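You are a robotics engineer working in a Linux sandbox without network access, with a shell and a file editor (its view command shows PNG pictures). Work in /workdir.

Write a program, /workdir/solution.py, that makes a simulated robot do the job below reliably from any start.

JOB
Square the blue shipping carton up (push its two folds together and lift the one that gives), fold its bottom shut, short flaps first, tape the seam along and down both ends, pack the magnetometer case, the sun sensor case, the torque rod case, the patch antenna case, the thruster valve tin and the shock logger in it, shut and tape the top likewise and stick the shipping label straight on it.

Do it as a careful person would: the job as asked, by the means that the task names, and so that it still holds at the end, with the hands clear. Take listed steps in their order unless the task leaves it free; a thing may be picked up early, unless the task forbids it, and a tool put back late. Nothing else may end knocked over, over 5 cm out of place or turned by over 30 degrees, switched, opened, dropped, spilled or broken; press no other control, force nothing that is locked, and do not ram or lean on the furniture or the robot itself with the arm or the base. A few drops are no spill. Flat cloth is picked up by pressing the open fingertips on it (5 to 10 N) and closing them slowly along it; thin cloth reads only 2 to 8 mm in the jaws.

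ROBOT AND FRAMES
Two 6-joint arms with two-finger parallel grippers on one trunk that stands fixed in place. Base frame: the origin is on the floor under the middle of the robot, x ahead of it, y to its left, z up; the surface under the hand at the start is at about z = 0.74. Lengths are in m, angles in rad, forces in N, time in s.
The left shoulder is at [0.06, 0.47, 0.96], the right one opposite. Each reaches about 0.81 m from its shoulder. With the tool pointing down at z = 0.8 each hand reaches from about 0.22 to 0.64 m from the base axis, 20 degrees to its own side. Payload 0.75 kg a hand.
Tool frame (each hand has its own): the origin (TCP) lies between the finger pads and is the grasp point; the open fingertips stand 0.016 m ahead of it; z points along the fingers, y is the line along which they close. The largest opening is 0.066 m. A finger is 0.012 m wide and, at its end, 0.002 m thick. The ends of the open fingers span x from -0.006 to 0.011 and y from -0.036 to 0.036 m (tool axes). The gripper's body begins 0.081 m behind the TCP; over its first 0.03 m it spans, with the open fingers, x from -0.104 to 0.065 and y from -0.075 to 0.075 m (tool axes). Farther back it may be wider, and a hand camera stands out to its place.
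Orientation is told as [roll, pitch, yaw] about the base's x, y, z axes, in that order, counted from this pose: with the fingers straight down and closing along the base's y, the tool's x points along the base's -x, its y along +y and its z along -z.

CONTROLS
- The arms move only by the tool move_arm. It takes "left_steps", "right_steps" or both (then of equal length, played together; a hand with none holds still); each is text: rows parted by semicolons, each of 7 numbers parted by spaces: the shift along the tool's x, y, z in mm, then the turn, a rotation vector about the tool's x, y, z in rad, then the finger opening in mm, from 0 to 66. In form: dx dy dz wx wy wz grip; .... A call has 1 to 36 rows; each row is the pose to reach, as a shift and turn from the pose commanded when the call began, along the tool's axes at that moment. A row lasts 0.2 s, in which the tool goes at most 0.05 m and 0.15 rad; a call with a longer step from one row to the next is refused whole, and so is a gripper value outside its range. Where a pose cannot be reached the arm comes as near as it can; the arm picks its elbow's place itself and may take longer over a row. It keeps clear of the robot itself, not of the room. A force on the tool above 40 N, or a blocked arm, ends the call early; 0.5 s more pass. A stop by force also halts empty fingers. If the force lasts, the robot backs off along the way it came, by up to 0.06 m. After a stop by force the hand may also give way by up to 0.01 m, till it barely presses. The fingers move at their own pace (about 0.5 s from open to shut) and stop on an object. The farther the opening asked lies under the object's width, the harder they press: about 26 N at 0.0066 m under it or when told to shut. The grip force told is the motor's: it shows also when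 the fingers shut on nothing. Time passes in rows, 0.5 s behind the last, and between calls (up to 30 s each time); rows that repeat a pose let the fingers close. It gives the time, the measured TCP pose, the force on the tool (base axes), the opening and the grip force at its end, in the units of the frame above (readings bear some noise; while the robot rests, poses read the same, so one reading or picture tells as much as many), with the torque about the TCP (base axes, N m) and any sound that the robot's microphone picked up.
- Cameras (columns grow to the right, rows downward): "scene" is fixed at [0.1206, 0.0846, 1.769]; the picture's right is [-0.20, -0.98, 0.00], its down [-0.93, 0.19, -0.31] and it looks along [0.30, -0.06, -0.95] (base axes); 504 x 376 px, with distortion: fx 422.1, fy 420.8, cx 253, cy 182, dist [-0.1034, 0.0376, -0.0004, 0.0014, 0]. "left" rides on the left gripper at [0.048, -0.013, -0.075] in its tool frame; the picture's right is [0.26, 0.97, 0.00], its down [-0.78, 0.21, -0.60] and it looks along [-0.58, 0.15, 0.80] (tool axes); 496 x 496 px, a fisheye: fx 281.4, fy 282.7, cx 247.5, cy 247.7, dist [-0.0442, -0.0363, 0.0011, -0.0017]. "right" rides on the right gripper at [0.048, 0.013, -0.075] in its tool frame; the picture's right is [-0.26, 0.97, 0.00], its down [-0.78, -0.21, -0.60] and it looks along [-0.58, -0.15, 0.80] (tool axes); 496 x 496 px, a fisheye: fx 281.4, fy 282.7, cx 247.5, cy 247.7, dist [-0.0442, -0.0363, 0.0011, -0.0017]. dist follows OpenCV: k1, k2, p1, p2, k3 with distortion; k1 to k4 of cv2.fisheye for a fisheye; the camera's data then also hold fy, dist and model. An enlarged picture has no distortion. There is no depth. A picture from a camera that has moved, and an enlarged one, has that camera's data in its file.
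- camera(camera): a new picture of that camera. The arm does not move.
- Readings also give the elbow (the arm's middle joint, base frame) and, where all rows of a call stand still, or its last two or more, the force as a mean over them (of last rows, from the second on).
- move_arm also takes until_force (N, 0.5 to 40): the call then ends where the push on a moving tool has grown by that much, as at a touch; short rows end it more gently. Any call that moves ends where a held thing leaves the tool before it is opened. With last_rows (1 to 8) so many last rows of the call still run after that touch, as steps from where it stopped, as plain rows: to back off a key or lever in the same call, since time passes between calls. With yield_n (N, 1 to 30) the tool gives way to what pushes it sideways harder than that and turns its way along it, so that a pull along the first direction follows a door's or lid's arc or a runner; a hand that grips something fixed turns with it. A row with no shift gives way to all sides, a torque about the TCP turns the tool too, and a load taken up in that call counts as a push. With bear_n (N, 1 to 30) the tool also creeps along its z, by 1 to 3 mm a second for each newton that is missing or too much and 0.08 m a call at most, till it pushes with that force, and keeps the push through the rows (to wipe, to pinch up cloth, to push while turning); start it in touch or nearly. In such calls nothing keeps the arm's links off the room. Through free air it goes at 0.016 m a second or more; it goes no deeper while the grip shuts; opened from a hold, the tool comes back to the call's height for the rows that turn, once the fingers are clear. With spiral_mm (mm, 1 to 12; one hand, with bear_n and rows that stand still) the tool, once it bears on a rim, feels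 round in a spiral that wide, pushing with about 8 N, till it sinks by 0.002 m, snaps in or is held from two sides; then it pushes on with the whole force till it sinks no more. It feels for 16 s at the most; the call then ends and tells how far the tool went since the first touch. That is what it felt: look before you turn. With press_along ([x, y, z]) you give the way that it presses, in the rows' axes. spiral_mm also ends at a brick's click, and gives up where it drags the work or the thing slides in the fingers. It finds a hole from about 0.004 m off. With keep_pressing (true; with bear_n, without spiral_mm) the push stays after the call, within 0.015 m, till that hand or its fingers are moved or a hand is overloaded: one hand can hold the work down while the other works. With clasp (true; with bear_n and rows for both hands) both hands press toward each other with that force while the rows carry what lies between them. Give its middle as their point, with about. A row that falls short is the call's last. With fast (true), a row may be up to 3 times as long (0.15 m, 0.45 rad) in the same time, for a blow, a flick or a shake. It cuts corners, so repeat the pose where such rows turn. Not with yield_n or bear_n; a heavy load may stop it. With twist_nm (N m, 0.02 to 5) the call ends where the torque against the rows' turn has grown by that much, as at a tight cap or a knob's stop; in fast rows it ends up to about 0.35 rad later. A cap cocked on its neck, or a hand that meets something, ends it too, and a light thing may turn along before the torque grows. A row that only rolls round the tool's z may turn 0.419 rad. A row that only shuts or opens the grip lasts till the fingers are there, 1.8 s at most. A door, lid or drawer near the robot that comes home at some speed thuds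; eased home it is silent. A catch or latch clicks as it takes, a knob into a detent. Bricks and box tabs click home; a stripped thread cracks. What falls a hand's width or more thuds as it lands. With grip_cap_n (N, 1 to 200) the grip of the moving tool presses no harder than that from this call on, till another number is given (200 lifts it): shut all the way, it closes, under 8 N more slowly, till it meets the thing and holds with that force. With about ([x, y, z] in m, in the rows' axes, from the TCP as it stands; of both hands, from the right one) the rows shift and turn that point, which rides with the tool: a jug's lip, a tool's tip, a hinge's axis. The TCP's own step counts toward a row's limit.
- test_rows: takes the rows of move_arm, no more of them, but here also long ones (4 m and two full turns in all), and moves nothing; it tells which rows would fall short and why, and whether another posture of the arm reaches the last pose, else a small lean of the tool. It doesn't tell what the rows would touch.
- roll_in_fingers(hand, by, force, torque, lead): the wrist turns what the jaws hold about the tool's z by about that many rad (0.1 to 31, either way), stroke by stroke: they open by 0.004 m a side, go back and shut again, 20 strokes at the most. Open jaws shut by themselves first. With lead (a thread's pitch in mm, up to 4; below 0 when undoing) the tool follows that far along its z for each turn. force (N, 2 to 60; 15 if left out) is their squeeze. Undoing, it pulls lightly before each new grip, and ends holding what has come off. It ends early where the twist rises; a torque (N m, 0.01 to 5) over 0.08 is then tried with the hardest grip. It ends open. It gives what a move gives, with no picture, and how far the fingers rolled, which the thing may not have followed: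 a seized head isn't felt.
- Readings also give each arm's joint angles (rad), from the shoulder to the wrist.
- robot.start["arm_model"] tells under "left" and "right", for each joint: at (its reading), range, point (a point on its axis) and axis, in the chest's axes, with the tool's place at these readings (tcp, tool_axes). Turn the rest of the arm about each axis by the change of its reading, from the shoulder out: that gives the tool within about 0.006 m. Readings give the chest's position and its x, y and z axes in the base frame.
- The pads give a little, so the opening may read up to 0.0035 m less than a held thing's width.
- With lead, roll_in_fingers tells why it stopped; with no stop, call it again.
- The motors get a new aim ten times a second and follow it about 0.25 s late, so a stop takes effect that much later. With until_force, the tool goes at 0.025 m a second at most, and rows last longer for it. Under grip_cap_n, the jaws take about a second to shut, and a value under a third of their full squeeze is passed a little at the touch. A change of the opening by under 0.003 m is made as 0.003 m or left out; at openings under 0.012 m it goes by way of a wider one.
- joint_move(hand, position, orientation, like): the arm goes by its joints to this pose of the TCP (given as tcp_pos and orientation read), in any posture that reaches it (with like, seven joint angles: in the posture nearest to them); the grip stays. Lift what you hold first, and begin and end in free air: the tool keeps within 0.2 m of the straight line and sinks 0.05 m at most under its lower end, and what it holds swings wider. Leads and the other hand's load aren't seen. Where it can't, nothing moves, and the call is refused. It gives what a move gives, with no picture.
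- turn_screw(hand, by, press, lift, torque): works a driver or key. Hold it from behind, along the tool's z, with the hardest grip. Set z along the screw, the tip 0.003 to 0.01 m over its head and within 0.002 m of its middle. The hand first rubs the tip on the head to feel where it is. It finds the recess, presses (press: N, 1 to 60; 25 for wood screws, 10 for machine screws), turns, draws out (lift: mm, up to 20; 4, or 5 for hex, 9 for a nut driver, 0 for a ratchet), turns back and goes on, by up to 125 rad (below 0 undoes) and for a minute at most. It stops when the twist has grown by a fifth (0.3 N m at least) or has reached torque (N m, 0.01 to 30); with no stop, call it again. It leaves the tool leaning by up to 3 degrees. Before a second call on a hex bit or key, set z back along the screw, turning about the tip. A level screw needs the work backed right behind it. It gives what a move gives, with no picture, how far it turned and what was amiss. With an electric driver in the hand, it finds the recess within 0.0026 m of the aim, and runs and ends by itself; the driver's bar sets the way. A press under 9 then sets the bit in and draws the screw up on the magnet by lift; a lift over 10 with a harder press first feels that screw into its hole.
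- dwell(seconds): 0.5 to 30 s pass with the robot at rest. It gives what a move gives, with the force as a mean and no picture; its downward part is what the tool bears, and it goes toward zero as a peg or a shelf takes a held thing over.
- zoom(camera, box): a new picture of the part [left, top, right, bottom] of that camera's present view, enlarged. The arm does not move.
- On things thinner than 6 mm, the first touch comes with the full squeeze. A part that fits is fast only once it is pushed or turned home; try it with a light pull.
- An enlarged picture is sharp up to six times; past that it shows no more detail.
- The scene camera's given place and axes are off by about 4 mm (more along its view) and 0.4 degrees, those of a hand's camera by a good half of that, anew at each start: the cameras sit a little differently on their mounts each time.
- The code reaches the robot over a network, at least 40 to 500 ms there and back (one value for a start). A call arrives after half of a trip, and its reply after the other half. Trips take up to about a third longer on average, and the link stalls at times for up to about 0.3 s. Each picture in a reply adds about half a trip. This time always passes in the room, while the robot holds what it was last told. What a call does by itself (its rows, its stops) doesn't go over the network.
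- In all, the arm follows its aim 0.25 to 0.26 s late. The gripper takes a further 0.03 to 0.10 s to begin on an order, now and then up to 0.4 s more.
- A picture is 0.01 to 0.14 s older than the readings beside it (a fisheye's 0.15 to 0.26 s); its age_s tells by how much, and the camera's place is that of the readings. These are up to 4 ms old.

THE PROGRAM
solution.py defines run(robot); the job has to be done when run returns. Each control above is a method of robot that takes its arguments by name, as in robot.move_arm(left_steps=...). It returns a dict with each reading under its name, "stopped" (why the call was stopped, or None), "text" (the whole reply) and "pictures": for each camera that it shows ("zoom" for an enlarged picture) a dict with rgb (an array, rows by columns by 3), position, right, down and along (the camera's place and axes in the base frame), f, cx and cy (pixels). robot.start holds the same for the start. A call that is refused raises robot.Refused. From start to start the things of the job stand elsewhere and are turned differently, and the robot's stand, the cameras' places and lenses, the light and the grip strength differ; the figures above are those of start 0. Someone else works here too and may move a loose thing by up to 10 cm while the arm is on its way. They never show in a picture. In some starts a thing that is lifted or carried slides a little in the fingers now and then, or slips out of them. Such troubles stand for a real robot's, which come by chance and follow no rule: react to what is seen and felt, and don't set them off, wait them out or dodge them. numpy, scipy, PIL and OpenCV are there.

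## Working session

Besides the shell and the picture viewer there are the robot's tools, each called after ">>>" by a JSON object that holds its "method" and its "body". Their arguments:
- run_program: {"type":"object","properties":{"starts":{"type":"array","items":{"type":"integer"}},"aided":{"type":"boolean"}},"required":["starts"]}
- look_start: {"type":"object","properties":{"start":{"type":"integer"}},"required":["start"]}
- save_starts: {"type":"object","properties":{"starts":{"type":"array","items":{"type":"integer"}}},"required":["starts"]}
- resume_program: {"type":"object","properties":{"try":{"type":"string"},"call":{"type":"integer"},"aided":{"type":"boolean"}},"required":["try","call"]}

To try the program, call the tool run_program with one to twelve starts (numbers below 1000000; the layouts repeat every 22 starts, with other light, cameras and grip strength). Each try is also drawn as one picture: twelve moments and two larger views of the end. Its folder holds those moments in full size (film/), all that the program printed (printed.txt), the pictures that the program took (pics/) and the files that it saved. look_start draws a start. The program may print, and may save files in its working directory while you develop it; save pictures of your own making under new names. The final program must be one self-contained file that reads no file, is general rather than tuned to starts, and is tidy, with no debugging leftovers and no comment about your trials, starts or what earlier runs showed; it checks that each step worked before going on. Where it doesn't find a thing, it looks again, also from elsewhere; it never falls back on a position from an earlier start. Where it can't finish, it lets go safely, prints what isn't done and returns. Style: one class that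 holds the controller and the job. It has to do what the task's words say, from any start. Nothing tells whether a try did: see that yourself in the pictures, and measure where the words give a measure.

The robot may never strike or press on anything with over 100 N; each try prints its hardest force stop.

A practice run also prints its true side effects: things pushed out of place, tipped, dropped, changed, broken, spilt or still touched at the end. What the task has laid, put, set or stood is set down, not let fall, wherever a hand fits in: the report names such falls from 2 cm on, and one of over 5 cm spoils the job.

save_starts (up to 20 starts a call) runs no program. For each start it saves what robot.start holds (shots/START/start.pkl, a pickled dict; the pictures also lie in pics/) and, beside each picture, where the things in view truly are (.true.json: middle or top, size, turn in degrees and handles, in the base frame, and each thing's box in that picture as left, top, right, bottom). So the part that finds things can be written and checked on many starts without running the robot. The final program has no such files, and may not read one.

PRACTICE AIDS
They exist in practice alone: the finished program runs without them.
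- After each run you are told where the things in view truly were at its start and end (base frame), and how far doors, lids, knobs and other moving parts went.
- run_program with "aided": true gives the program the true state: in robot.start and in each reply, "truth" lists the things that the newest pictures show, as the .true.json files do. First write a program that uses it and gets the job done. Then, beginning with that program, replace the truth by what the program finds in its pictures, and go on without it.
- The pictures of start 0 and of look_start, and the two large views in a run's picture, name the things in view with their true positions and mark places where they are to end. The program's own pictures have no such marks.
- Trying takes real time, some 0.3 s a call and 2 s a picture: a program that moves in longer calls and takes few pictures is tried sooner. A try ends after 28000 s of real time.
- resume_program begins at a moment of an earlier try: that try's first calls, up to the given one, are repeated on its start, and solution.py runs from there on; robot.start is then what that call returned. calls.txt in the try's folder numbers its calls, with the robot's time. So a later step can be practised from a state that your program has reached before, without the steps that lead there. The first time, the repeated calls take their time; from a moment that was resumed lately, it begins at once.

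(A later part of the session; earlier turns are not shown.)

```bash
cd /workdir/src; cat 10_sight.py 40_seeing.py
```

```text
# ---------------------------------------------------------------- pictures
# A view is an enlarged picture, which has no distortion: rgb, the camera's pose, its focal length and its centre.

def camera_pose(picture):
    return pose(picture["position"], np.column_stack([picture[axis] for axis in ("right", "down", "along")]))


def project(view, points):
    p = apply(inverse(view["pose"]), points)
    return view["centre"] + view["f"] * p[..., :2] / np.maximum(p[..., 2:], 0.004)


def on_level(view, pixels, z):
    rays = np.c_[(np.reshape(pixels, (-1, 2)) - view["centre"]) / view["f"], np.ones(np.size(pixels) // 2)]
    rays, eye = rays @ view["pose"][:3, :3].T, view["pose"][:3, 3]
    return eye + rays * (z - eye[2]) / rays[:, 2:]


def lens_pixels(lens, p):
    """Where points, given in a camera's own axes, lie in its plain picture."""
    off = np.linalg.norm(p[:, :2], axis=1, keepdims=True) + 1e-9
    r = np.minimum(np.arctan2(off, p[:, 2:]), 1.1)
    if lens.get("model") != "fisheye":
        r = np.tan(r)
    k1, k2 = lens.get("dist", (0, 0))[:2]
    return vec(lens["cx"], lens["cy"]) + lens["f"] * p[:, :2] / off * r * (1 + k1 * r ** 2 + k2 * r ** 4)


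def sample(image, pixels):
    at = np.asarray(pixels, np.float32).reshape(-1, pixels.shape[-2], 2)
    values = cv2.remap(image, at, None, cv2.INTER_LINEAR, borderMode=cv2.BORDER_REPLICATE)
    return values.reshape(pixels.shape[:-1] + image.shape[2:])


def filled(shape, outlines):
    mask = np.zeros(shape, np.uint8)
    for outline in np.clip(outlines, -8000, 8000):
        cv2.fillConvexPoly(mask, cv2.convexHull(np.round(outline * 8).astype(np.int32)), 255, shift=3)
    return mask


def silhouette(view, boxes):
    points = corners(boxes)
    ahead = (apply(inverse(view["pose"]), points)[..., 2] > 0.01).sum(1) >= 4
    return filled(view["rgb"].shape[:2], project(view, points[ahead]))


def rim(view, boxes, count=140):
    """Points on the outline of boxes: their edges, their shares along these, and the outward normals in the picture."""
    mask = silhouette(view, boxes)
    contours = cv2.findContours(mask, cv2.RETR_LIST, cv2.CHAIN_APPROX_NONE)[0]
    pixels = np.vstack([c[:, 0] for c in contours] + [np.zeros((2, 2))])
    pixels = pixels[::1 + len(pixels) // count]
    ends = corners(boxes)[:, EDGES].reshape(-1, 2, 3)
    a, b = project(view, ends).transpose(1, 0, 2)
    share = np.clip(((pixels[:, None] - a) * (b - a)).sum(2) / (((b - a) ** 2).sum(1) + 1e-9), 0, 1)
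    miss = np.linalg.norm(a + share[..., None] * (b - a) - pixels[:, None], axis=2)
    edge = miss.argmin(1)
    share = share[np.arange(len(edge)), edge]
    normal = unit((b - a)[edge, ::-1] * (1, -1) + 1e-9)
    across = sample(mask, pixels[:, None] + normal[:, None] * vec(-5, -2.5, 2.5, 5)[:, None]) > 127
    good = (across[:, :2] != across[:, 2:][:, ::-1]).all(1) & (across[:, 0] == across[:, 1]) & (miss.min(1) < 1.5)
    near, far = np.maximum(apply(inverse(view["pose"]), ends[edge])[..., 2].T, 0.004)
    share = share * near / (share * near + (1 - share) * far)
    return edge[good], share[good, None], (normal * np.where(across[:, :1], 1, -1))[good]


def rim_points(boxes, edge, share):
    ends = corners(boxes)[:, EDGES].reshape(-1, 2, 3)[edge]
    return ends[:, 0] * (1 - share) + ends[:, 1] * share


def find_edges(view, likeness, pixels, normals, reach):
    """How far along its normal each pixel is from where the likeness ends (or nan), and whether that place is in sight."""
    step = np.maximum(reach / 10, 1)
    t = np.arange(-14, 15)
    at = pixels[:, None] + normals[:, None] * (step[:, None] * t)[..., None]
    like, colour = sample(likeness, at), sample(view["rgb"].astype(np.float32), at)
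    hidden = (sample(view["hidden"], at) > 0) | (at < 1).any(2) | (at > np.subtract(likeness.shape[::-1], 2)).any(2)
    k, rows = np.arange(4, len(t) - 4), np.arange(len(pixels))
    blind = hidden[:, k - 3] | hidden[:, k] | hidden[:, k + 3]
    drop = np.where(blind, 0, sum(like[:, k - j] - like[:, k + j] for j in (1, 2, 3)) / 3)
    best = (drop - 0.25 * np.abs(t[k]) * (step / reach)[:, None]).argmax(1)
    strip = colour[rows[:, None], k[best, None] + np.arange(-4, 5)]
    inner, outer = strip[:, :2].mean(1, keepdims=True), strip[:, -2:].mean(1, keepdims=True)
    cover = ((strip[:, 2:7] - outer) * (inner - outer)).sum(2) / (((inner - outer) ** 2).sum(2) + 1)
    offset = (t[k[best]] - 2.5 + np.clip(cover, 0, 1).sum(1)) * step
    return np.where(drop[rows, best] > 0.4, offset, np.nan), ~blind[:, len(k) // 2]


HUES = {CARTON: (210, 25), GUN: (15, 30), MAGNETOMETER: (137, 30), SUN_SENSOR: (48, 12), ROD: (260, 25), LOGGER: (23, 13)}


def likeness(name, view):
    """How much each pixel looks like a thing, from 0 to 1. Colours are taken relative to the light table."""
    image = cv2.GaussianBlur(view["rgb"].astype(np.float32), (0, 0), 0.7)
    plain = image[np.ptp(image, axis=2) < 0.25 * image.max(2)]
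    if len(plain) > 1000:
        image = image * 160 / np.percentile(plain, 75, axis=0).astype(np.float32)
    hue, saturation, value = cv2.split(cv2.cvtColor(image / 160, cv2.COLOR_RGB2HSV))
    if name == TIN:
        return np.clip((0.75 - value) / 0.22, 0, 1) * np.clip((0.25 - saturation) / 0.1, 0, 1) * (value > 0.28)
    if name == LABEL:
        return np.clip((image.min(2) / 160 - 0.4) / 0.45, 0, 1)
    saturation *= value / (value + 0.08)
    vivid, dark = np.clip((saturation - 0.15) / 0.2, 0, 1), np.clip((0.55 - value) / 0.25, 0, 1)
    own = dark * (value < 0.3) * (1 - vivid)
    if name != ANTENNA:
        own = vivid * np.clip((HUES[name][1] - np.abs(wrap(hue - HUES[name][0], 360))) / 5, 0, 1)
    if name in ITEMS:
        band = 2 + int(0.005 * view["f"] / (view["pose"][2, 3] - TABLE))
        return np.maximum(vivid, dark) * (cv2.dilate(cv2.blur(own, (2, 2)), None, iterations=band) > 0.3)
    return np.maximum(own, dark * (1 - vivid)) if name == GUN else own


def around(point, reach):
    return np.array([point[:2] - reach, point[:2] + reach])


def level_grid(low, high, cell, z):
    x, y = np.meshgrid(*[np.arange(a, b, cell) for a, b in zip(low, high)])
    return np.stack([x, y, np.full_like(x, z)], axis=2)


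def likely_places(view, like, boxes, middle, area, turns):
    """The best few (score, x, y, turn) in an area at which the outline of boxes, turned about a middle, would match a view."""
    size = np.linalg.norm(corners(boxes) - middle, axis=2).max()
    cell = max(0.0015, size / 60)
    half = int(1.6 * size / cell) + 5
    grid = level_grid(area[0] - half * cell, area[1] + half * cell, cell, middle[2])
    pixels = project(view, grid)
    level = sample(like, pixels) * (sample(view["hidden"], pixels) == 0)
    ray = grid.mean((0, 1)) - view["pose"][:3, 3]
    scores = []
    for turn in turns:
        points = (corners(boxes) - middle) @ rot(UP * turn).T
        mask = filled((2 * half + 1,) * 2, (points - points[..., 2:] * ray / ray[2])[..., :2] / cell + half) // 255
        inner, outer = mask - cv2.erode(mask, None, iterations=3), cv2.dilate(mask, None, iterations=4) - mask
        scores.append(cv2.filter2D(level, -1, inner / inner.sum() - outer / outer.sum())[half:-half, half:-half])
    best, places = np.max(scores, axis=0), []
    while len(places) < 3 and best.max() > 0.12:
        row, column = np.unravel_index(best.argmax(), best.shape)
        turn = turns[np.argmax([score[row, column] for score in scores])]
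        places.append((best[row, column], *grid[row + half, column + half, :2], turn))
        cv2.circle(best, (int(column), int(row)), half // 2, 0, -1)
    return places


def table_edge(view):
    """The x of the table's near edge: the last place, going away from the robot, where the level grows much lighter."""
    grid = level_grid((0.12, -0.45), (0.4, 0.45), 0.002, TABLE)
    light = sample(view["rgb"].max(2).astype(np.float32), project(view, grid))
    rise = np.median(light[:, 5:] - light[:, :-5], axis=0) / np.median(light[:, -20:])
    return grid[0, 2 + np.flatnonzero(rise >= min(0.1, rise.max()))[-1], 0]


def board_foot(view, others):
    """The pose of the foot of the board with the instructions: the nearest long dark line behind the things."""
    grid = level_grid((0.5, -0.55), (0.95, 0.55), 0.002, TABLE)
    pixels = project(view, grid)
    lines = cv2.morphologyEx(sample(view["rgb"].max(2), pixels), cv2.MORPH_BLACKHAT, np.ones((1, 7), np.uint8))
    lines = np.minimum(lines, 12) * (cv2.dilate(sample(silhouette(view, others), pixels), None, iterations=4) == 0)
    turns, scores = np.radians(np.arange(-30, 31)), []
    for turn in turns:
        line = filled((201, 201), [100 + np.outer((-95, 95), heading(turn + SQUARE)[:2])])
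        scores.append(cv2.filter2D(lines.astype(np.float32), -1, line / line.sum(), borderType=cv2.BORDER_CONSTANT))
    turn, row, column = np.unravel_index(np.argmax(scores), np.shape(scores))
    column = np.flatnonzero(scores[turn][row] > 0.6 * np.max(scores))[0]
    return upright(grid[row, column], turns[turn])


# What is estimated on the way: each arm's zero points and the play in its joints, each camera's shift and turn on
# its mount, each thing's shift and turn from where it was taken to be, and the carton's shear and upper flaps.
SCENE, FOLDS = "scene", "folds"
SPREADS = {FOLDS: np.ones(5), ("mount", SCENE): vec(0.003, 0.003, 0.006, 0.005, 0.005, 0.005),
           **{("mount", hand): vec(0.0015, 0.0015, 0.0015, 0.003, 0.003, 0.003) for hand in HANDS},
           **{("zero", hand): vec(0.015, 0.012, 0.012, 0.045, 0.04, 0.04) for hand in HANDS},
           **{("play", hand): vec(0.003, 0.003, 0.003, 0.005, 0.005, 0.005) for hand in HANDS},
           **{name: np.ones(6) for name in (CARTON, *SHAPES)}}
PART = {key: slice(end - len(spread), end)
        for (key, spread), end in zip(SPREADS.items(), np.cumsum([len(s) for s in SPREADS.values()]))}
EXACT = 1e-4

    # ------------------------------------------------------------ seeing

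    def forget(self, key, spread=None, value=0):
        """Begin anew with one part of the estimate."""
        part = PART[key]
        self.state[part] = value
        self.doubt[part], self.doubt[:, part] = 0, 0
        self.doubt[part, part] = np.diag(np.square(SPREADS[key] if spread is None else spread))

    def expect(self, name, T, shift=0.03, turn=0.3):
        """Take a thing to lie at about this pose, unsure only of its place and its turn on the level."""
        self.base[name] = T
        self.forget(name, vec(shift, shift, 5 * EXACT, EXACT, EXACT, turn))

    def where(self, name, state=None):
        change, T = (self.state if state is None else state)[PART[name]], self.base[name]
        return shifted(turned(T, change[3:], T[:3, 3]), change[:3])

    def boxes(self, name, state=None, seen=False):
        """A thing's boxes, or those of them whose outline is looked for."""
        T = self.where(name, state)
        if name != CARTON:
            return placed(T, (OUTLINES if seen else SHAPES)[name])
        shear, *upper = (self.state if state is None else state)[PART[FOLDS]]
        boxes = placed(T, carton_boxes(shear, upper, self.lower_flaps))
        boxes[:, 0, 2] += TABLE - corners(boxes)[..., 2].min() + T[2, 3] - self.base[name][2, 3]
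        return boxes

    def touches_table(self, hand):
        """Correct the estimate by the hand's lower fingertip lying on the table, unless it is too far off for that."""
        T, points, axes = chain(hand, self.read_joints(hand) + self.offsets(hand))
        tip = min(apply(T, np.outer((-1, 1), (0, self.gap(hand) / 2 + 0.002, 0))), key=lambda p: p[2])
        if abs(TABLE - tip[2]) < 0.005:
            slope = np.zeros(len(self.state))
            slope[PART["zero", hand]] = slope[PART["play", hand]] = np.cross(axes, tip - points)[:, 2]
            gain = self.doubt @ slope / (slope @ self.doubt @ slope + 0.0003 ** 2)
            self.state += gain * (TABLE - tip[2])
            self.doubt -= np.outer(gain, slope @ self.doubt)

    def true_camera(self, view, state):
        """The pose that the camera of a view truly had, and how the estimate shifts and turns that."""
        camera, T, frame = view["camera"], view["told"], view["told"][:3, :3]
        effect = np.zeros((6, len(state)))
        if camera != SCENE:
            q = view["joints"] + state[PART["zero", camera]] + state[PART["play", camera]]
            hand, points, axes = chain(camera, q)
            T = hand @ inverse(forward(camera, view["joints"])) @ T
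            frame = T[:3, :3]
            effect[:, PART["zero", camera]] = effect[:, PART["play", camera]] = np.c_[np.cross(axes, T[:3, 3] - points), axes].T
        effect[:, PART["mount", camera]] = np.kron(np.eye(2), frame)
        mount = state[PART["mount", camera]]
        return T @ pose(mount[:3], rot(mount[3:])), effect

    def view(self, camera, points=None, margin=0.03):
        """An enlarged picture that takes in these points, or all there is to see."""
        lens = self.lenses[camera]
        size = np.array(lens["rgb"].shape[1::-1])
        low, high = np.zeros(2), size - 1.0
        if camera != SCENE:
            self.call("dwell", seconds=0.5)
        if points is not None:
            T = camera_pose(lens) if camera == SCENE else self.at(camera) @ self.mounts[camera]
            p = apply(inverse(T), np.reshape(points, (-1, 3)))
            pixels = lens_pixels(lens, (p[:, None] + CORNERS * (margin, margin, 0)).reshape(-1, 3))
            middle, half = (pixels.min(0) + pixels.max(0)) / 2, np.maximum(np.ptp(pixels, axis=0) / 2, size / 14)
            low, high = np.clip(middle - half, 0, size - 41), np.clip(middle + half, 40, size - 1)
        picture = self.call("zoom", camera=camera, box=[int(v) for v in (*low, *high)])["pictures"]["zoom"]
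        view = dict(camera=camera, rgb=picture["rgb"], told=camera_pose(picture), f=picture["f"],
                    centre=vec(picture["cx"], picture["cy"]), joints=camera in HANDS and self.read_joints(camera))
        view["pose"] = self.true_camera(view, self.state)[0]
        body = {hand: arm_balls(hand, self.read_joints(hand) + self.offsets(hand), self.gap(hand), *self.held[hand])
                for hand in HANDS}
        if camera != SCENE:
            body[camera] = body[camera][:2 * len(FINGER)]
        balls = np.vstack(list(body.values()))
        cubes = np.concatenate([balls[:, None, :3], view["pose"][:3, :3].T * balls[:, 3, None, None]], axis=1)
        view["hidden"] = silhouette(view, cubes)
        return view

    def fit(self, name, view, reach):
        """Lay a thing's outline on a view. Gives the share of it that fits, the estimate and that one's doubt."""
        free = np.r_[PART[name], PART[FOLDS]] if name == CARTON else np.r_[PART[name]]
        view, state, like = dict(view), self.state.copy(), likeness(name, view)
        known = np.linalg.inv(self.doubt)
        for reach in np.geomspace(max(reach, 0.004), 0.003, 3 + int(reach ** 0.5 * 25)):
            view["pose"], effect = self.true_camera(view, state)
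            boxes = self.boxes(name, state, True)
            edge, share, normals = rim(view, boxes)
            if len(edge) < 12:
                return 0, self.state, self.doubt
            points = rim_points(boxes, edge, share)
            local = apply(inverse(view["pose"]), points)
            pixel = local[:, 2] / view["f"]
            miss, in_sight = find_edges(view, like, project(view, points), normals, np.maximum(reach / pixel, 3))
            found, miss = np.isfinite(miss), np.nan_to_num(miss) * pixel
            across = np.c_[normals, -(normals * local[:, :2]).sum(1) / local[:, 2]] @ view["pose"][:3, :3].T
            slope = -np.c_[across, np.cross(points - view["pose"][:3, 3], across)] @ effect
            for i in free[np.diag(self.doubt)[free] > 2 * EXACT ** 2]:
                nudged = self.boxes(name, state + 1e-5 * (np.arange(len(state)) == i), True)
                slope[:, i] = ((rim_points(nudged, edge, share) - points) * across).sum(1) / 1e-5
            noise, step = np.hypot(0.0015, pixel) + (reach - 0.003) / 2, np.zeros(len(state))
            for _ in range(4):
                weight = found / noise ** 2 / (1 + ((miss - slope @ step) / np.maximum(reach / 3, pixel)) ** 2)
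                sureness = known + slope.T * weight @ slope
                step = np.linalg.solve(sureness, slope.T @ (weight * miss) + known @ (self.state - state))
            state += step
        fits = found & (np.abs(miss - slope @ step) < 0.0015 + pixel)
        return fits.sum() / max(in_sight.sum(), 0.35 * len(edge)), state, np.linalg.inv(sureness)

    def see(self, name, camera=SCENE, reach=0.03, enough=0.55):
        """Look at a thing that is about where it is taken to be. Tells whether it was seen there."""
        view = self.view(camera, corners(self.boxes(name)), reach + 0.01)
        share, state, doubt = self.fit(name, view, reach)
        if share >= enough:
            self.state, self.doubt = state, doubt
        return share >= enough

    def gaze(self, hand, point, distance, lean, roll):
        """Joint angles at which the hand's camera has a point ahead of the fingers; lean is outward and sideways."""
        out = unit((point - SHOULDER[hand]) * (1, 1, 0))
        along = unit(out * math.tan(lean[0]) + np.cross(UP, out) * math.tan(lean[1]) - UP)
        T = facing(point - along * distance, along, x=-rot(UP * roll) @ out)
        return solve(hand, T @ pose((-0.03, 0, 0)))

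    def look_from_above(self, hand, point, distance, lean=(0.2, 0), roll=0.0):
        """Bring the hand's camera over a point, leaning outward as far as the reach needs. Tells whether it could."""
        gap = self.room(hand)
        for further, more in itertools.product((0, 0.06, 0.12), (0, 0.2, 0.4, 0.6)):
            q = self.gaze(hand, point, distance + further, (lean[0] + more, lean[1]), roll)
            if q is not None and gap(q) > 0.04:
                self.travel(hand, q)
                return True
        return False

    def scan(self, camera, area, side=0.55):
        """Views of an area of the table, given by two corners, tile by tile."""
        counts = np.ceil(np.ptp(area, axis=0) / side).astype(int)
        size = np.ptp(area, axis=0) / counts
        tiles = [area[0] + size * index + np.outer((0, 1), size) for index in np.ndindex(*counts)]
        return [(self.view(camera, corners(box((*tile.mean(0), TABLE + 0.04), (*size, 0.08))), 0.05), tile)
                for tile in tiles]

    def seek(self, name, scan):
        """Try the places in a scan that look most like a thing. Tells whether it is at one of them."""
        T, before = self.where(name), (self.state.copy(), self.doubt.copy(), self.base[name])
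        turns = np.radians({CARTON: np.arange(-48, 49, 3), GUN: np.arange(0, 360, 4), LABEL: np.arange(-60, 61, 5),
                            TIN: [0]}.get(name, np.arange(0, 180, 10)))
        places = [place for view, tile in scan for place in
                  likely_places(view, likeness(name, view), self.boxes(name, seen=True), T[:3, 3], tile, turns)]
        for _, x, y, turn in sorted(places, reverse=True)[:4]:
            self.expect(name, pose((x, y, self.base[name][2, 3]), rot(UP * turn) @ T[:3, :3]), 0.015, 0.15)
            if self.see(name, scan[0][0]["camera"], 0.012 if name in (CARTON, GUN) else 0.008):
                return True
        self.state, self.doubt, self.base[name] = before
        return False

    def find(self, name, area, scan=None):
        """Search an area for a thing: with the scene camera, with the arms out of its way, and from the hands."""
        if self.seek(name, scan or self.scan(SCENE, area)):
            return
        free = [hand for hand in HANDS if not self.held[hand]]
        self.park(*free)
        if self.seek(name, self.scan(SCENE, area, 0.35)) or self.seek(name, self.scan(SCENE, WORKTOP)):
            return
        for point in level_grid(np.add(area[0], 0.1), area[1], 0.2, TABLE).reshape(-1, 3):
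            for hand in sorted(free, key=lambda hand: math.dist(SHOULDER[hand], point))[:1]:
                self.park(*[other for other in free if other != hand])
                if self.look_from_above(hand, point, 0.3) and self.seek(name, self.scan(hand, around(point, 0.12))):
                    return
        raise Failed(f"the {name} is nowhere to be seen")

    def check_place(self, name):
        """Make sure of where a thing is, which someone may have moved. Tells whether it is where it was."""
        T = self.where(name)
        self.loosen(name, 0.005, 0.05)
        if not self.see(name, SCENE, 0.012):
            self.find(name, around(T[:3, 3], 0.15))
        return not self.has_moved(name, T)

    def loosen(self, name, shift=0.03, turn=0.3):
        """Allow that a thing has shifted and turned on the level."""
        self.expect(name, pose((*self.where(name)[:2, 3], self.base[name][2, 3]), self.where(name)[:3, :3]), shift, turn)

    def survey(self):
        """Find all that the job needs, and what stands round it."""
        self.park(*sorted(HANDS, key=lambda hand: abs(self.at(hand)[1, 3]), reverse=True))
        whole = self.view(SCENE, corners(box((0.5, 0, TABLE), (0.75, 1, 0))))
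        self.forget(FOLDS, [0.003] + [EXACT] * 4, (rad(2), 0, 0, 0, 0))
        self.expect(CARTON, facing((0.4, 0, TABLE), (-1, 0, 0), x=(0, 1, 0)))
        middle = np.array(((0.25, -0.35), (0.65, 0.2)))
        self.find(CARTON, middle, [(whole, middle)])
        for names, area in ((ITEMS, ((0.22, -0.25), (0.74, 0.6))), ((GUN, LABEL), ((0.32, -0.68), (0.82, -0.2)))):
            scan = self.scan(SCENE, area)
            for name in names:
                self.expect(name, pose((*np.mean(area, 0), TABLE + HEIGHTS[name])))
                self.find(name, area, scan)
        self.fixtures["feeder"] = placed(self.where(LABEL), FEEDER)
        self.edge = table_edge(whole)
        foot = board_foot(whole, self.surroundings("table", "platform"))
        self.fixtures["board"] = placed(foot @ pitched(20), box((0.05, 0, 0.2), (0.1, 0.52, 0.4)))

    def calibrate(self):
        """Learn where the joints' zero points truly are from each hand's views of the flat carton."""
        for hand, side in ((LEFT, 1), (RIGHT, -1)):
            seen = 0
            for along, distance, lean, roll in ((0.05, 0.26, (0.3, 0), 0.9), (0.12, 0.17, (0.1, 0.5), -0.3),
                                                (0, 0.18, (0.7, 0), 0), (0.08, 0.2, (0.2, -0.5), 1.3)):
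                point = apply(self.where(CARTON), (along * side, 0, 0))
                if self.look_from_above(hand, point, distance, (lean[0], lean[1] * side), roll * side):
                    seen += self.see(CARTON, hand, 0.035) or not self.check_place(CARTON) and self.see(CARTON, hand, 0.035)
            self.park(hand)
            if not seen:
                raise Failed(f"the {hand} hand's camera doesn't show the carton")

    def approach(self, name, plan):
        """Bring hands near a thing, as plan() gives their joint angles and openings, and look whether it is still there."""
        for _ in range(4):
            goals = plan()
            for hand, (q, opening) in goals.items():
                self.travel(hand, q, opening)
            before = self.where(name)
            self.loosen(name, 0.004, 0.03)
            seen = [self.see(name, hand, 0.01) for hand in goals]
            if (any(seen) or self.see(name, SCENE, 0.01)) and not self.has_moved(name, before):
                return
            self.park(*goals)
            self.check_place(name)
        raise Failed(f"the {name} isn't where it was seen")

    def has_moved(self, name, before):
        return np.dot(apart(before, self.where(name)), (1, 0.05 * (name != TIN))) > 0.014
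```

```bash
cd /workdir/src; cat 50_square.py dev.py tr.py dry.py dry_more.py
```

```text
    # ------------------------------------------------------------ squaring up

    def shear(self):
        return self.state[PART[FOLDS]][0]

    def lying(self):
        """Of the carton on its side: the middle of the wall on the table, and the way along it to the left."""
        T = self.where(CARTON)
        return vec(*(T[:2, 3] + T[:2, 0] * WIDTH / 2 * math.cos(self.shear())), TABLE), T[:3, 0]

    def expect_lying(self, foot, u, degrees):
        middle = foot + UP * CARD + WIDTH / 2 * (UP * math.sin(rad(degrees)) - u * math.cos(rad(degrees)))
        self.expect(CARTON, facing(middle, np.cross(UP, u), x=u), 0.02, 0.1)
        self.forget(FOLDS, [0.15] + [0.02] * 4, (rad(degrees), 0, 0, 0, 0))

    def see_lying(self):
        """Measure where the carton lies on its side and how far it has opened."""
        (foot, u), fits = self.lying(), []
        view = self.view(SCENE, foot + UP * 0.08 - u * 0.04, 0.26)
        for degrees in (math.degrees(self.shear()), 60, 40, 20, 2):
            self.expect_lying(foot, u, degrees)
            fits.append((*self.fit(CARTON, view, 0.03), self.base[CARTON]))
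            if fits[-1][0] > 0.78:
                break
        share, self.state, self.doubt, self.base[CARTON] = max(fits, key=lambda fit: fit[0])
        if share < 0.7:
            self.find(CARTON, around(foot, 0.2))

    def square_up(self):
        """The flat carton gives only if both folds are pushed at the height of their creases, so a few are tried."""
        for heights in ((0, 0), (-0.001, -0.0015), (0.001, 0.0015), (-0.001, 0.0015), (0.001, -0.0015)) * 2:
            if self.shear() < rad(12):
                self.lift_fold(heights)
            if self.shear() > rad(12):
                self.overbend()
            if self.shear() > rad(86):
                return
        raise Failed("the carton doesn't stay square")

    def at_fold(self, hand, angle, out=0.0, up=0.0):
        """A hand at its fold when the carton is sheared to so many degrees.

        The left fingers prop their fold, and in the end push the carton along. Of the right ones the lower is at
        the crease, or, with some depth, behind the wall while the upper is on the top.
        """
        (foot, u), (along, tilt, skew, drift, height, depth) = self.lying(), self.stance[hand]
        foot = foot + np.cross(UP, u) * along - u * np.interp(angle, (64, 80), (0, drift)) + UP * (height + up)
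        skewed = rot(UP * rad(np.interp(angle, (50, 80), (skew, skew / 2 * (hand == LEFT))))) @ u
        if hand == LEFT:
            tip = foot + u * (LENGTH / 2 + 0.004 + out) + UP * np.interp(angle, (54, 64), (0.0025, 0.012))
            return pointing(tip, -skewed, np.interp(angle, (70, 88), (tilt, 44 + abs(skew) / 10)), y=skewed)
        tilt = np.interp(angle, (30, 70, 100, 135), (tilt, 32, 32, 24))
        slant = max(rad(angle), SQUARE - rad(tilt))
        tip = (foot - u * (LENGTH / 2 + 0.003 + out) + UP * CARD + WIDTH * (UP * math.sin(rad(angle)) - u * math.cos(rad(angle)))
               + depth * (ASTRIDE * math.sin(rad(tilt)) / math.sin(slant) - CARD) * (u * math.cos(slant) - UP * math.sin(slant)))
        return pointing(tip, skewed, tilt, y=skewed) @ pose((0, ASTRIDE / 2, 0))

    def reach_folds(self, ends, drifts, heights, depth):
        """Bring the hands beside the folds, each held so that it can follow its fold up to an angle."""
        start = math.degrees(self.shear())

        def sweep(hand, choice):
            self.stance[hand] = choice
            end = ends[hand == RIGHT]
            return {hand: [self.at_fold(hand, start, 0.012, 0.05), self.at_fold(hand, start, 0.012)]
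                    + [self.at_fold(hand, angle) for angle in np.linspace(start, end, 13)] + [self.at_fold(hand, end, 0.06, 0.1)]}

        def plan():
            goals = {}
            for hand, height, opening in zip(HANDS, heights, (0, ASTRIDE)):
                choices = [(along, tilt, skew, drift, height, depth) for tilt in (28, 20) for skew in (0, -25, 25, -45, 45)
                           for drift in (drifts if hand == LEFT else self.stance[LEFT][3:4]) for along in (0, 0.035, -0.035)]
                self.stance[hand], q = self.easiest("reach the folds", choices, lambda choice: sweep(hand, choice),
                                                    CARTON, "table", opening=opening)
                goals[hand] = q[hand], opening
            return goals

        self.approach(CARTON, plan)
        return math.degrees(self.shear())

    def bend(self, angles, share=1.0, hands=HANDS, speed=0.06, rest=0):
        """Follow the folds through some angles, pushing with a share of the force that this takes."""
        paths, u = {hand: [] for hand in hands}, self.lying()[1]
        for angle in angles:
            inward = np.interp(angle, (12, 26, 60, 80, 88, 105, 135), (19, 15, 8, 8, 18, 16, 10))
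            force = share * rot(np.cross(UP, u) * rad(angle)) @ (u * inward + UP * np.interp(angle, (2, 90, 135), (0, 6.5, 9)))
            for hand in hands:
                paths[hand].append(self.pressing(hand, self.at_fold(hand, angle), force if hand == RIGHT else -u * (force @ u)))
        return self.move(paths, speed, rest)

    def leave_folds(self, degrees, *hands):
        """Draw hands back from the carton, which is then sheared by about so much."""
        foot, u = self.lying()
        self.move({hand: [shifted(self.at(hand), u * (out if hand == LEFT else -out) + UP * up)
                          for out, up in ((0.008, 0.004), (0.05, 0.08))] for hand in hands}, 0.08)
        self.expect_lying(foot - u * self.stance[RIGHT][3], u, degrees)
        self.stance[RIGHT] = self.stance[RIGHT][:3] + (0,) + self.stance[RIGHT][4:]
        self.park(*hands)

    def lift_fold(self, heights):
        """Push the two folds together and lift the right one."""
        def span():
            return math.dist(self.at(LEFT)[:3, 3], apply(self.at(RIGHT), (0, -ASTRIDE / 2, 0)))

        start = self.reach_folds((66, 75), [0], heights, 0)
        self.move({hand: [self.at_fold(hand, start, 0.01, 0.05), self.at_fold(hand, 1, 0.01, 0.003)] for hand in HANDS}, 0.08)
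        self.move({hand: self.at_fold(hand, 0, 0.01, -0.006) for hand in HANDS}, 0.012, rest=1)
        for hand in HANDS:
            self.touches_table(hand)
        self.move({hand: [self.at_fold(hand, start, 0.01), self.at_fold(hand, start)] for hand in HANDS}, 0.02)
        gives = self.bend([start], speed=0.03) and span() > LENGTH + WIDTH - 0.015
        if gives:
            before = span()
            gives = self.bend(np.linspace(start, 26, 7)[1:], speed=0.04) and 0.005 < before - span() < 0.024
            if gives and self.bend(range(30, 76, 5), rest=15):
                self.bend((68, 60, 52, 44), 0.2)
            else:
                self.bend(np.linspace(26, start, 5), 0.6)
        self.leave_folds(25 if gives else start, *HANDS)
        self.see_lying()

    def overbend(self):
        """Bend the carton far past square, as it springs back by some 50 degrees."""
        drift = np.clip(self.lying()[0][1] + 0.04, 0.04, 0.11)
        start = self.reach_folds((88, 135), drift + vec(0, 0.04, -0.04), (0, 0), 1) - 2
        self.move({hand: [self.at_fold(hand, start, 0.012, 0.05), self.at_fold(hand, start, 0.012)] for hand in HANDS}, 0.06)
        if self.bend([start], 0.5) and self.bend(np.linspace(start + 4, 88, 14)):
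            self.leave_folds(88, LEFT)
            if self.bend(range(92, 138, 4), 1, [RIGHT], rest=20):
                self.bend(range(132, 95, -6), 0.6, [RIGHT])
                self.bend((92, 86), 0.1, [RIGHT])
            self.leave_folds(90, RIGHT)
        else:
            self.leave_folds(start, *HANDS)
        self.see_lying()


import pickle, time
from PIL import Image
np.set_printoptions(precision=3, suppress=True, linewidth=200)
import builtins, os
def print(*a, **k):
    if os.getcwd() == '/tmp/dry': return builtins.print(*a, **k)
    with open('log.txt', 'a') as f: builtins.print(*a, **k, file=f)
NAMES = {'blue shipping carton': CARTON, 'red tape gun': GUN}
class Dev(Packer):
    def __init__(s, robot, resumed=False):
        s.n = 0; s.truth = {}; s.views = []; s.note(robot.start)
        if resumed: s.robot = robot; s.reading = robot.start
        else: super().__init__(robot)
    def note(s, r):
        for t in r.get('truth', []) or []: s.truth[NAMES.get(t['name'], t['name'].replace('blue shipping carton ', ''))] = t
    def call(s, control, **k):
        s.n += 1; r = super().call(control, **k); s.note(r)
        if 'heard' in r.get('text', '') and 'rip' not in r['text']: print('   ', s.n, r['text'][r['text'].index('heard'):][:80].strip())
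        if r.get('stopped'): s.show('STOP ' + str(r['stopped'])[:100])
        return r
    def show(s, tag=''):
        o = f"[{s.n}] t={s.reading['time']:.0f} {tag}"
        for h in HANDS:
            o += f" | {h[0]} {s.at(h)[:3,3]} e{np.round(s.lag(h)*1000).astype(int)} F{np.round(s.reading[h+'_force']).astype(int)} g{s.gap(h)*1000:.1f}"
        print(o)
    def save(s, name):
        pickle.dump({k: v for k, v in s.__dict__.items() if k not in ('robot', 'reading', 'views')}, open(name + '.pkl', 'wb')); print('checkpoint', name, 'call', s.n)
    def restore(s, path):
        f = Packer.__new__(Packer); f.hold_still = lambda h: None
        try: Packer.__init__(f, s.robot)
        except Exception: pass
        del f.hold_still; s.__dict__.update(f.__dict__); s.__dict__.update(pickle.load(open(path, "rb")))
    def view(s, camera, points=None, margin=0.03):
        v = super().view(camera, points, margin); v['n'] = s.n; s.views.append(v); return v
    def drawn(s, name, view, state):
        v = dict(view, pose=s.true_camera(view, state)[0]); im = v['rgb'].copy(); im[v['hidden'] > 0] += np.uint8([25, 0, 0]) * (im[v['hidden'] > 0] < 200)
        b = s.boxes(name, state, True); e, sh, _ = rim(v, b)
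        for u in project(v, rim_points(b, e, sh)): cv2.circle(im, tuple(np.round(u * 8).astype(int).tolist()), 8, (0, 255, 0), -1, shift=3)
        return im
    def fit(s, name, view, reach):
        r = super().fit(name, view, reach); T = s.where(name, r[1])
        if getattr(s, 'quiet', 0): return r
        Image.fromarray(s.drawn(name, view, r[1])).save(f"f{view['n']:04d}_{name.split()[0]}.png")
        print(f"  [{view['n']}] fit {name.split()[0]} {view['camera']} {r[0]:.2f} {T[:3,3]} {math.degrees(azimuth(T[:3,0])):.1f}", np.round(np.degrees(r[1][PART[FOLDS]])) if name == CARTON else '', np.round(np.degrees(r[1][PART['zero', view['camera']]] + r[1][PART['play', view['camera']]]), 1) if view['camera'] in HANDS else '')
        return r
    def shot(s, name, cam=SCENE, p=None, r=0.22):
        v = s.view(cam, p, r)
        if name: Image.fromarray(v['rgb']).save(name + '.png')
        return v
    def told(s, tag=''):
        c = s.truth.get(CARTON); g = s.truth.get(GUN)
        print(tag, 'truth', c and (c['centre'], c['yaw'], c['tilt']), ' '.join(''.join(w[0] for w in k.split()) + f"={v['now']:.0f}" for k, v in s.truth.items() if 'now' in v), *(('gun', g['centre'], g['yaw'], g['tilt']) if g and getattr(s, 'gunlog', 0) else ()))
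    def rep(s, name=None, p=(0.38, -0.02, 0.9), r=0.22): s.show(); s.shot(name, SCENE, p, r); s.told(name or '')
    def move(s, paths, speed=0.15, rest=0, **o):
        r = super().move(paths, speed, rest, **o); s.show('mv'); return r
    def easiest(s, what, *a, **k):
        r = super().easiest(what, *a, **k); print('  easiest', what, r[0], {h: np.round(q, 1) for h, q in r[1].items()}); return r
import traceback, re, glob, json
def stages(robot, *steps, load=None):
    s = Dev(robot, bool(load))
    if load:
        st = re.search(r'start(\d+)', os.environ.get('DRY', '') or os.getcwd()); st = st and st.group(1)
        for f in sorted(glob.glob(f'/workdir/runs/*/{load}.pkl'))[::-1]:
            d = pickle.load(open(f, 'rb'))
            if os.environ.get('DRY') and f'start{st}/' in f or not os.environ.get('DRY') and np.allclose(d['last'][1:], np.r_[robot.start['left_tcp_pos'], robot.start['right_tcp_pos']], atol=0.002) and abs(d['last'][0] - robot.start['time']) < 31: s.restore(f); print('from', f); break
        else: raise SystemExit('no checkpoint')
    try:
        for i, step in enumerate(steps):
            print('==', getattr(step, '__name__', step)); s.whys = 0 if i == len(steps) - 1 - int(os.environ.get('BACK', 0)) or not os.environ.get('DRY') else 99
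            if isinstance(step, str) and step[0] == '>': s.last = np.r_[s.reading['time'], s.reading['left_tcp_pos'], s.reading['right_tcp_pos']]; s.save(step[1:])
            elif isinstance(step, str): getattr(s, step)(); s.told()
            else: step(s); s.told()
    except Exception: print(traceback.format_exc()[-900:])
    s.show('end'); return s
def why(s, hand, poses, *but, opening=None):
    o = []
    for q in postures(hand, poses[0]):
        w = dict(room=9, reach=9, bend=9, gap=(9, ''))
        for i, T in enumerate(poses):
            q = solve(hand, T, q)
            if q is None: w['lost'] = i; break
            b = arm_balls(hand, q, s.grip[hand] if opening is None else opening, *s.held[hand])
            g = min([(round(clearance(b, x), 3), n[:6], i) for n, x in {**s.fixtures, **{n: s.boxes(n) for n in s.base}}.items() if n not in but])
            w.update(room=round(min(w['room'], joint_room(q)), 2), reach=round(min(w['reach'], spare_reach(hand, T)), 3), bend=round(min(w['bend'], abs(q[4])), 2), gap=min(w['gap'], g))
        o.append(str(w).replace('np.float64', ''))
    return ' || '.join(o)
def brief(c): return [brief(v) for v in c] if isinstance(c, tuple) else c if isinstance(c, str) else 'T' if np.ndim(c) > 1 else np.round(c, 3).tolist()
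def easiest_dev(s, what, choices, paths, *but, **k):
    choices = list(choices)
    try: r = Packer.easiest(s, what, choices, paths, *but, **k)
    except Failed:
        if k.get('least'): raise
        s.whys = getattr(s, 'whys', 0) + 1
        for c in choices[::1 + len(choices) // int(os.environ.get('WHY', 4))] * (s.whys <= int(os.environ.get('WHYS', 0 if os.environ.get('DRY') else 2))):
            for h, p in paths(c).items(): print('   why', brief(c), h, why(s, h, p, *but, opening=k.get('opening')))
        raise
    e = {h: round(rehearse(h, p, s.room(h, *HANDS, *but, opening=k.get('opening')), r[1][h])[0], 2) for h, p in paths(r[0]).items()}
    s.lines = getattr(s, 'lines', {}); s.lines[what, tuple(r[1])] = ('  easiest', what, brief(r[0]), {h[0]: (float(e[h]), np.round(q, 1).tolist()) for h, q in r[1].items()}); return r
Dev.easiest = easiest_dev

def travel_dev(s, *a, **k):
    for l in getattr(s, 'lines', {}).values(): print(*l)
    s.lines = {}; return Packer.travel(s, *a, **k)
Dev.travel = travel_dev
def traced(fn, p=(0.4, -0.05, 0.85), split=0):
    def go(s):
        s.quiet = 0; m = s.move
        def mv(paths, *a, **k):
            n = max(len(v) if isinstance(v, list) else 0 for v in paths.values())
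            for i in range(0, n, split) if split and n > split else [None]:
                r = m(paths if i is None else {h: v[i:i + split] for h, v in paths.items()}, *a, **k)
                s.shot(f'm{s.n:03d}' if getattr(s, 'pics', 0) else None, SCENE, p, 0.25); s.told('     ')
                if not r: break
            return r
        s.move = mv
        try: fn(s)
        finally: del s.move
    go.__name__ = getattr(fn, '__name__', 'go')
    return go
def q(s): s.quiet = 1
def pics(s): s.pics = 1
#!/usr/bin/env python3
# dry run of solution.py on an ideal robot that always sees what it expects: checks reach, clearance and row sizes
import sys, pickle, json, os, numpy as np
st=int(sys.argv[1]); os.environ['DRY']=f'start{st}'; exec(open('/workdir/solution.py').read())
S0=pickle.load(open(f'/workdir/shots/{st}/start.pkl','rb')); TR={t['name']:t for t in json.load(open(f'/workdir/shots/{st}/pics/000_scene.true.json'))['things']}
class R:
    class Refused(Exception): pass
    def __init__(s): s.start=dict(S0); s.t=0
    def rep(s):
        r={k:v for k,v in s.start.items() if k!='pictures'}; r.update(stopped=None,time=s.t,text=''); p=s.p
        for h in HANDS:
            if h not in p.joints: continue
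            T=backed(forward(h,p.joints[h]),TIP); r[h+'_tcp_pos']=list(T[:3,3]); r[h+'_orientation']=list(Rotation.from_matrix(T[:3,:3]@FINGERS_DOWN).as_euler('xyz')); r[h+'_joint angles']=list(np.insert(p.joints[h]*JOINT_SIGN[h],2,0)); r[h+'_finger_gap']=p.grip[h]
        return r
    def move_arm(s,**k): s.t+=0.2*max(len(v.split(';')) for n,v in k.items() if 'steps' in n)+0.7; return s.rep()
    def joint_move(s,**k): return s.rep()
    def dwell(s,seconds): s.t+=seconds; return s.rep()
    def zoom(s,camera,box):
        p=dict(s.start['pictures'][camera])
        if camera in HANDS: T=forward(camera,s.p.joints[camera])@s.p.mounts[camera]; p.update(position=T[:3,3],right=T[:3,0],down=T[:3,1],along=T[:3,2])
        return dict(s.rep(),pictures={'zoom':p})
_init=Dev.__init__
def init(s,robot,*a): robot.p=s; _init(s,robot,*a)
Dev.__init__=init; Dev.fit=lambda s,n,v,r:(1,s.state.copy(),s.doubt.copy()); Dev.told=lambda s,t='':None
_send=Packer.send
def send(s,rows,**o):
    for h in rows:
        d=np.abs(np.diff([s.joints[h]]+[q for q,_ in rows[h]],axis=0)).max()
        if d>0.45: print('JUMP',h,d)
    return _send(s,rows,**o)
Packer.send=send
def survey(s):
    L=pickle.load(open('/workdir/dev/layouts.pkl','rb'))[st]; s.park(RIGHT,LEFT); x,y,a=L[CARTON]; u=-heading(rad(a)); s.forget(FOLDS,[.003]*5,(rad(2),0,0,0,0)); s.expect(CARTON,facing(vec(x,y,TABLE)-u*0.085,np.cross(UP,u),x=u))
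    for n in (*ITEMS,GUN,LABEL): x,y,a=L[n]; s.expect(n,upright((x,y,TABLE+HEIGHTS[n]),rad(a+90*(n==LABEL))))
    s.fixtures['feeder']=placed(s.where(LABEL),FEEDER); s.edge=L['edge']; s.fixtures['board']=placed(upright((*L['foot'][:2],TABLE),L['foot'][2])@pose(R=rot((0,rad(20),0))),box((0.05,0,0.2),(0.1,0.52,0.4)))
Dev.survey=survey; Dev.calibrate=lambda s:None
if len(sys.argv)<3: Dev.show=lambda s,t='':None
if os.path.exists('/workdir/src/dry_more.py'): exec(open('/workdir/src/dry_more.py').read())
os.makedirs('/tmp/dry',exist_ok=True); os.chdir('/tmp/dry'); r=R(); run(r); print('dry end',st,r.t)
import textwrap
_SRC=open('/workdir/solution.py').read()
def patch(name,*pairs):
    i=_SRC.index('    def '+name+'('); m=re.search(r'\n(    def |    # ---|\S)',_SRC[i+8:]); src=textwrap.dedent(_SRC[i:i+8+m.start()])
    for a,b in pairs:
        assert a in src,(name,a); src=src.replace(a,b)
    exec(src,globals()); setattr(Packer,name,globals()[name])
patch('lift_fold',(' and span() > LENGTH + WIDTH - 0.015',''),(' and 0.005 < before - span() < 0.024',''))
```

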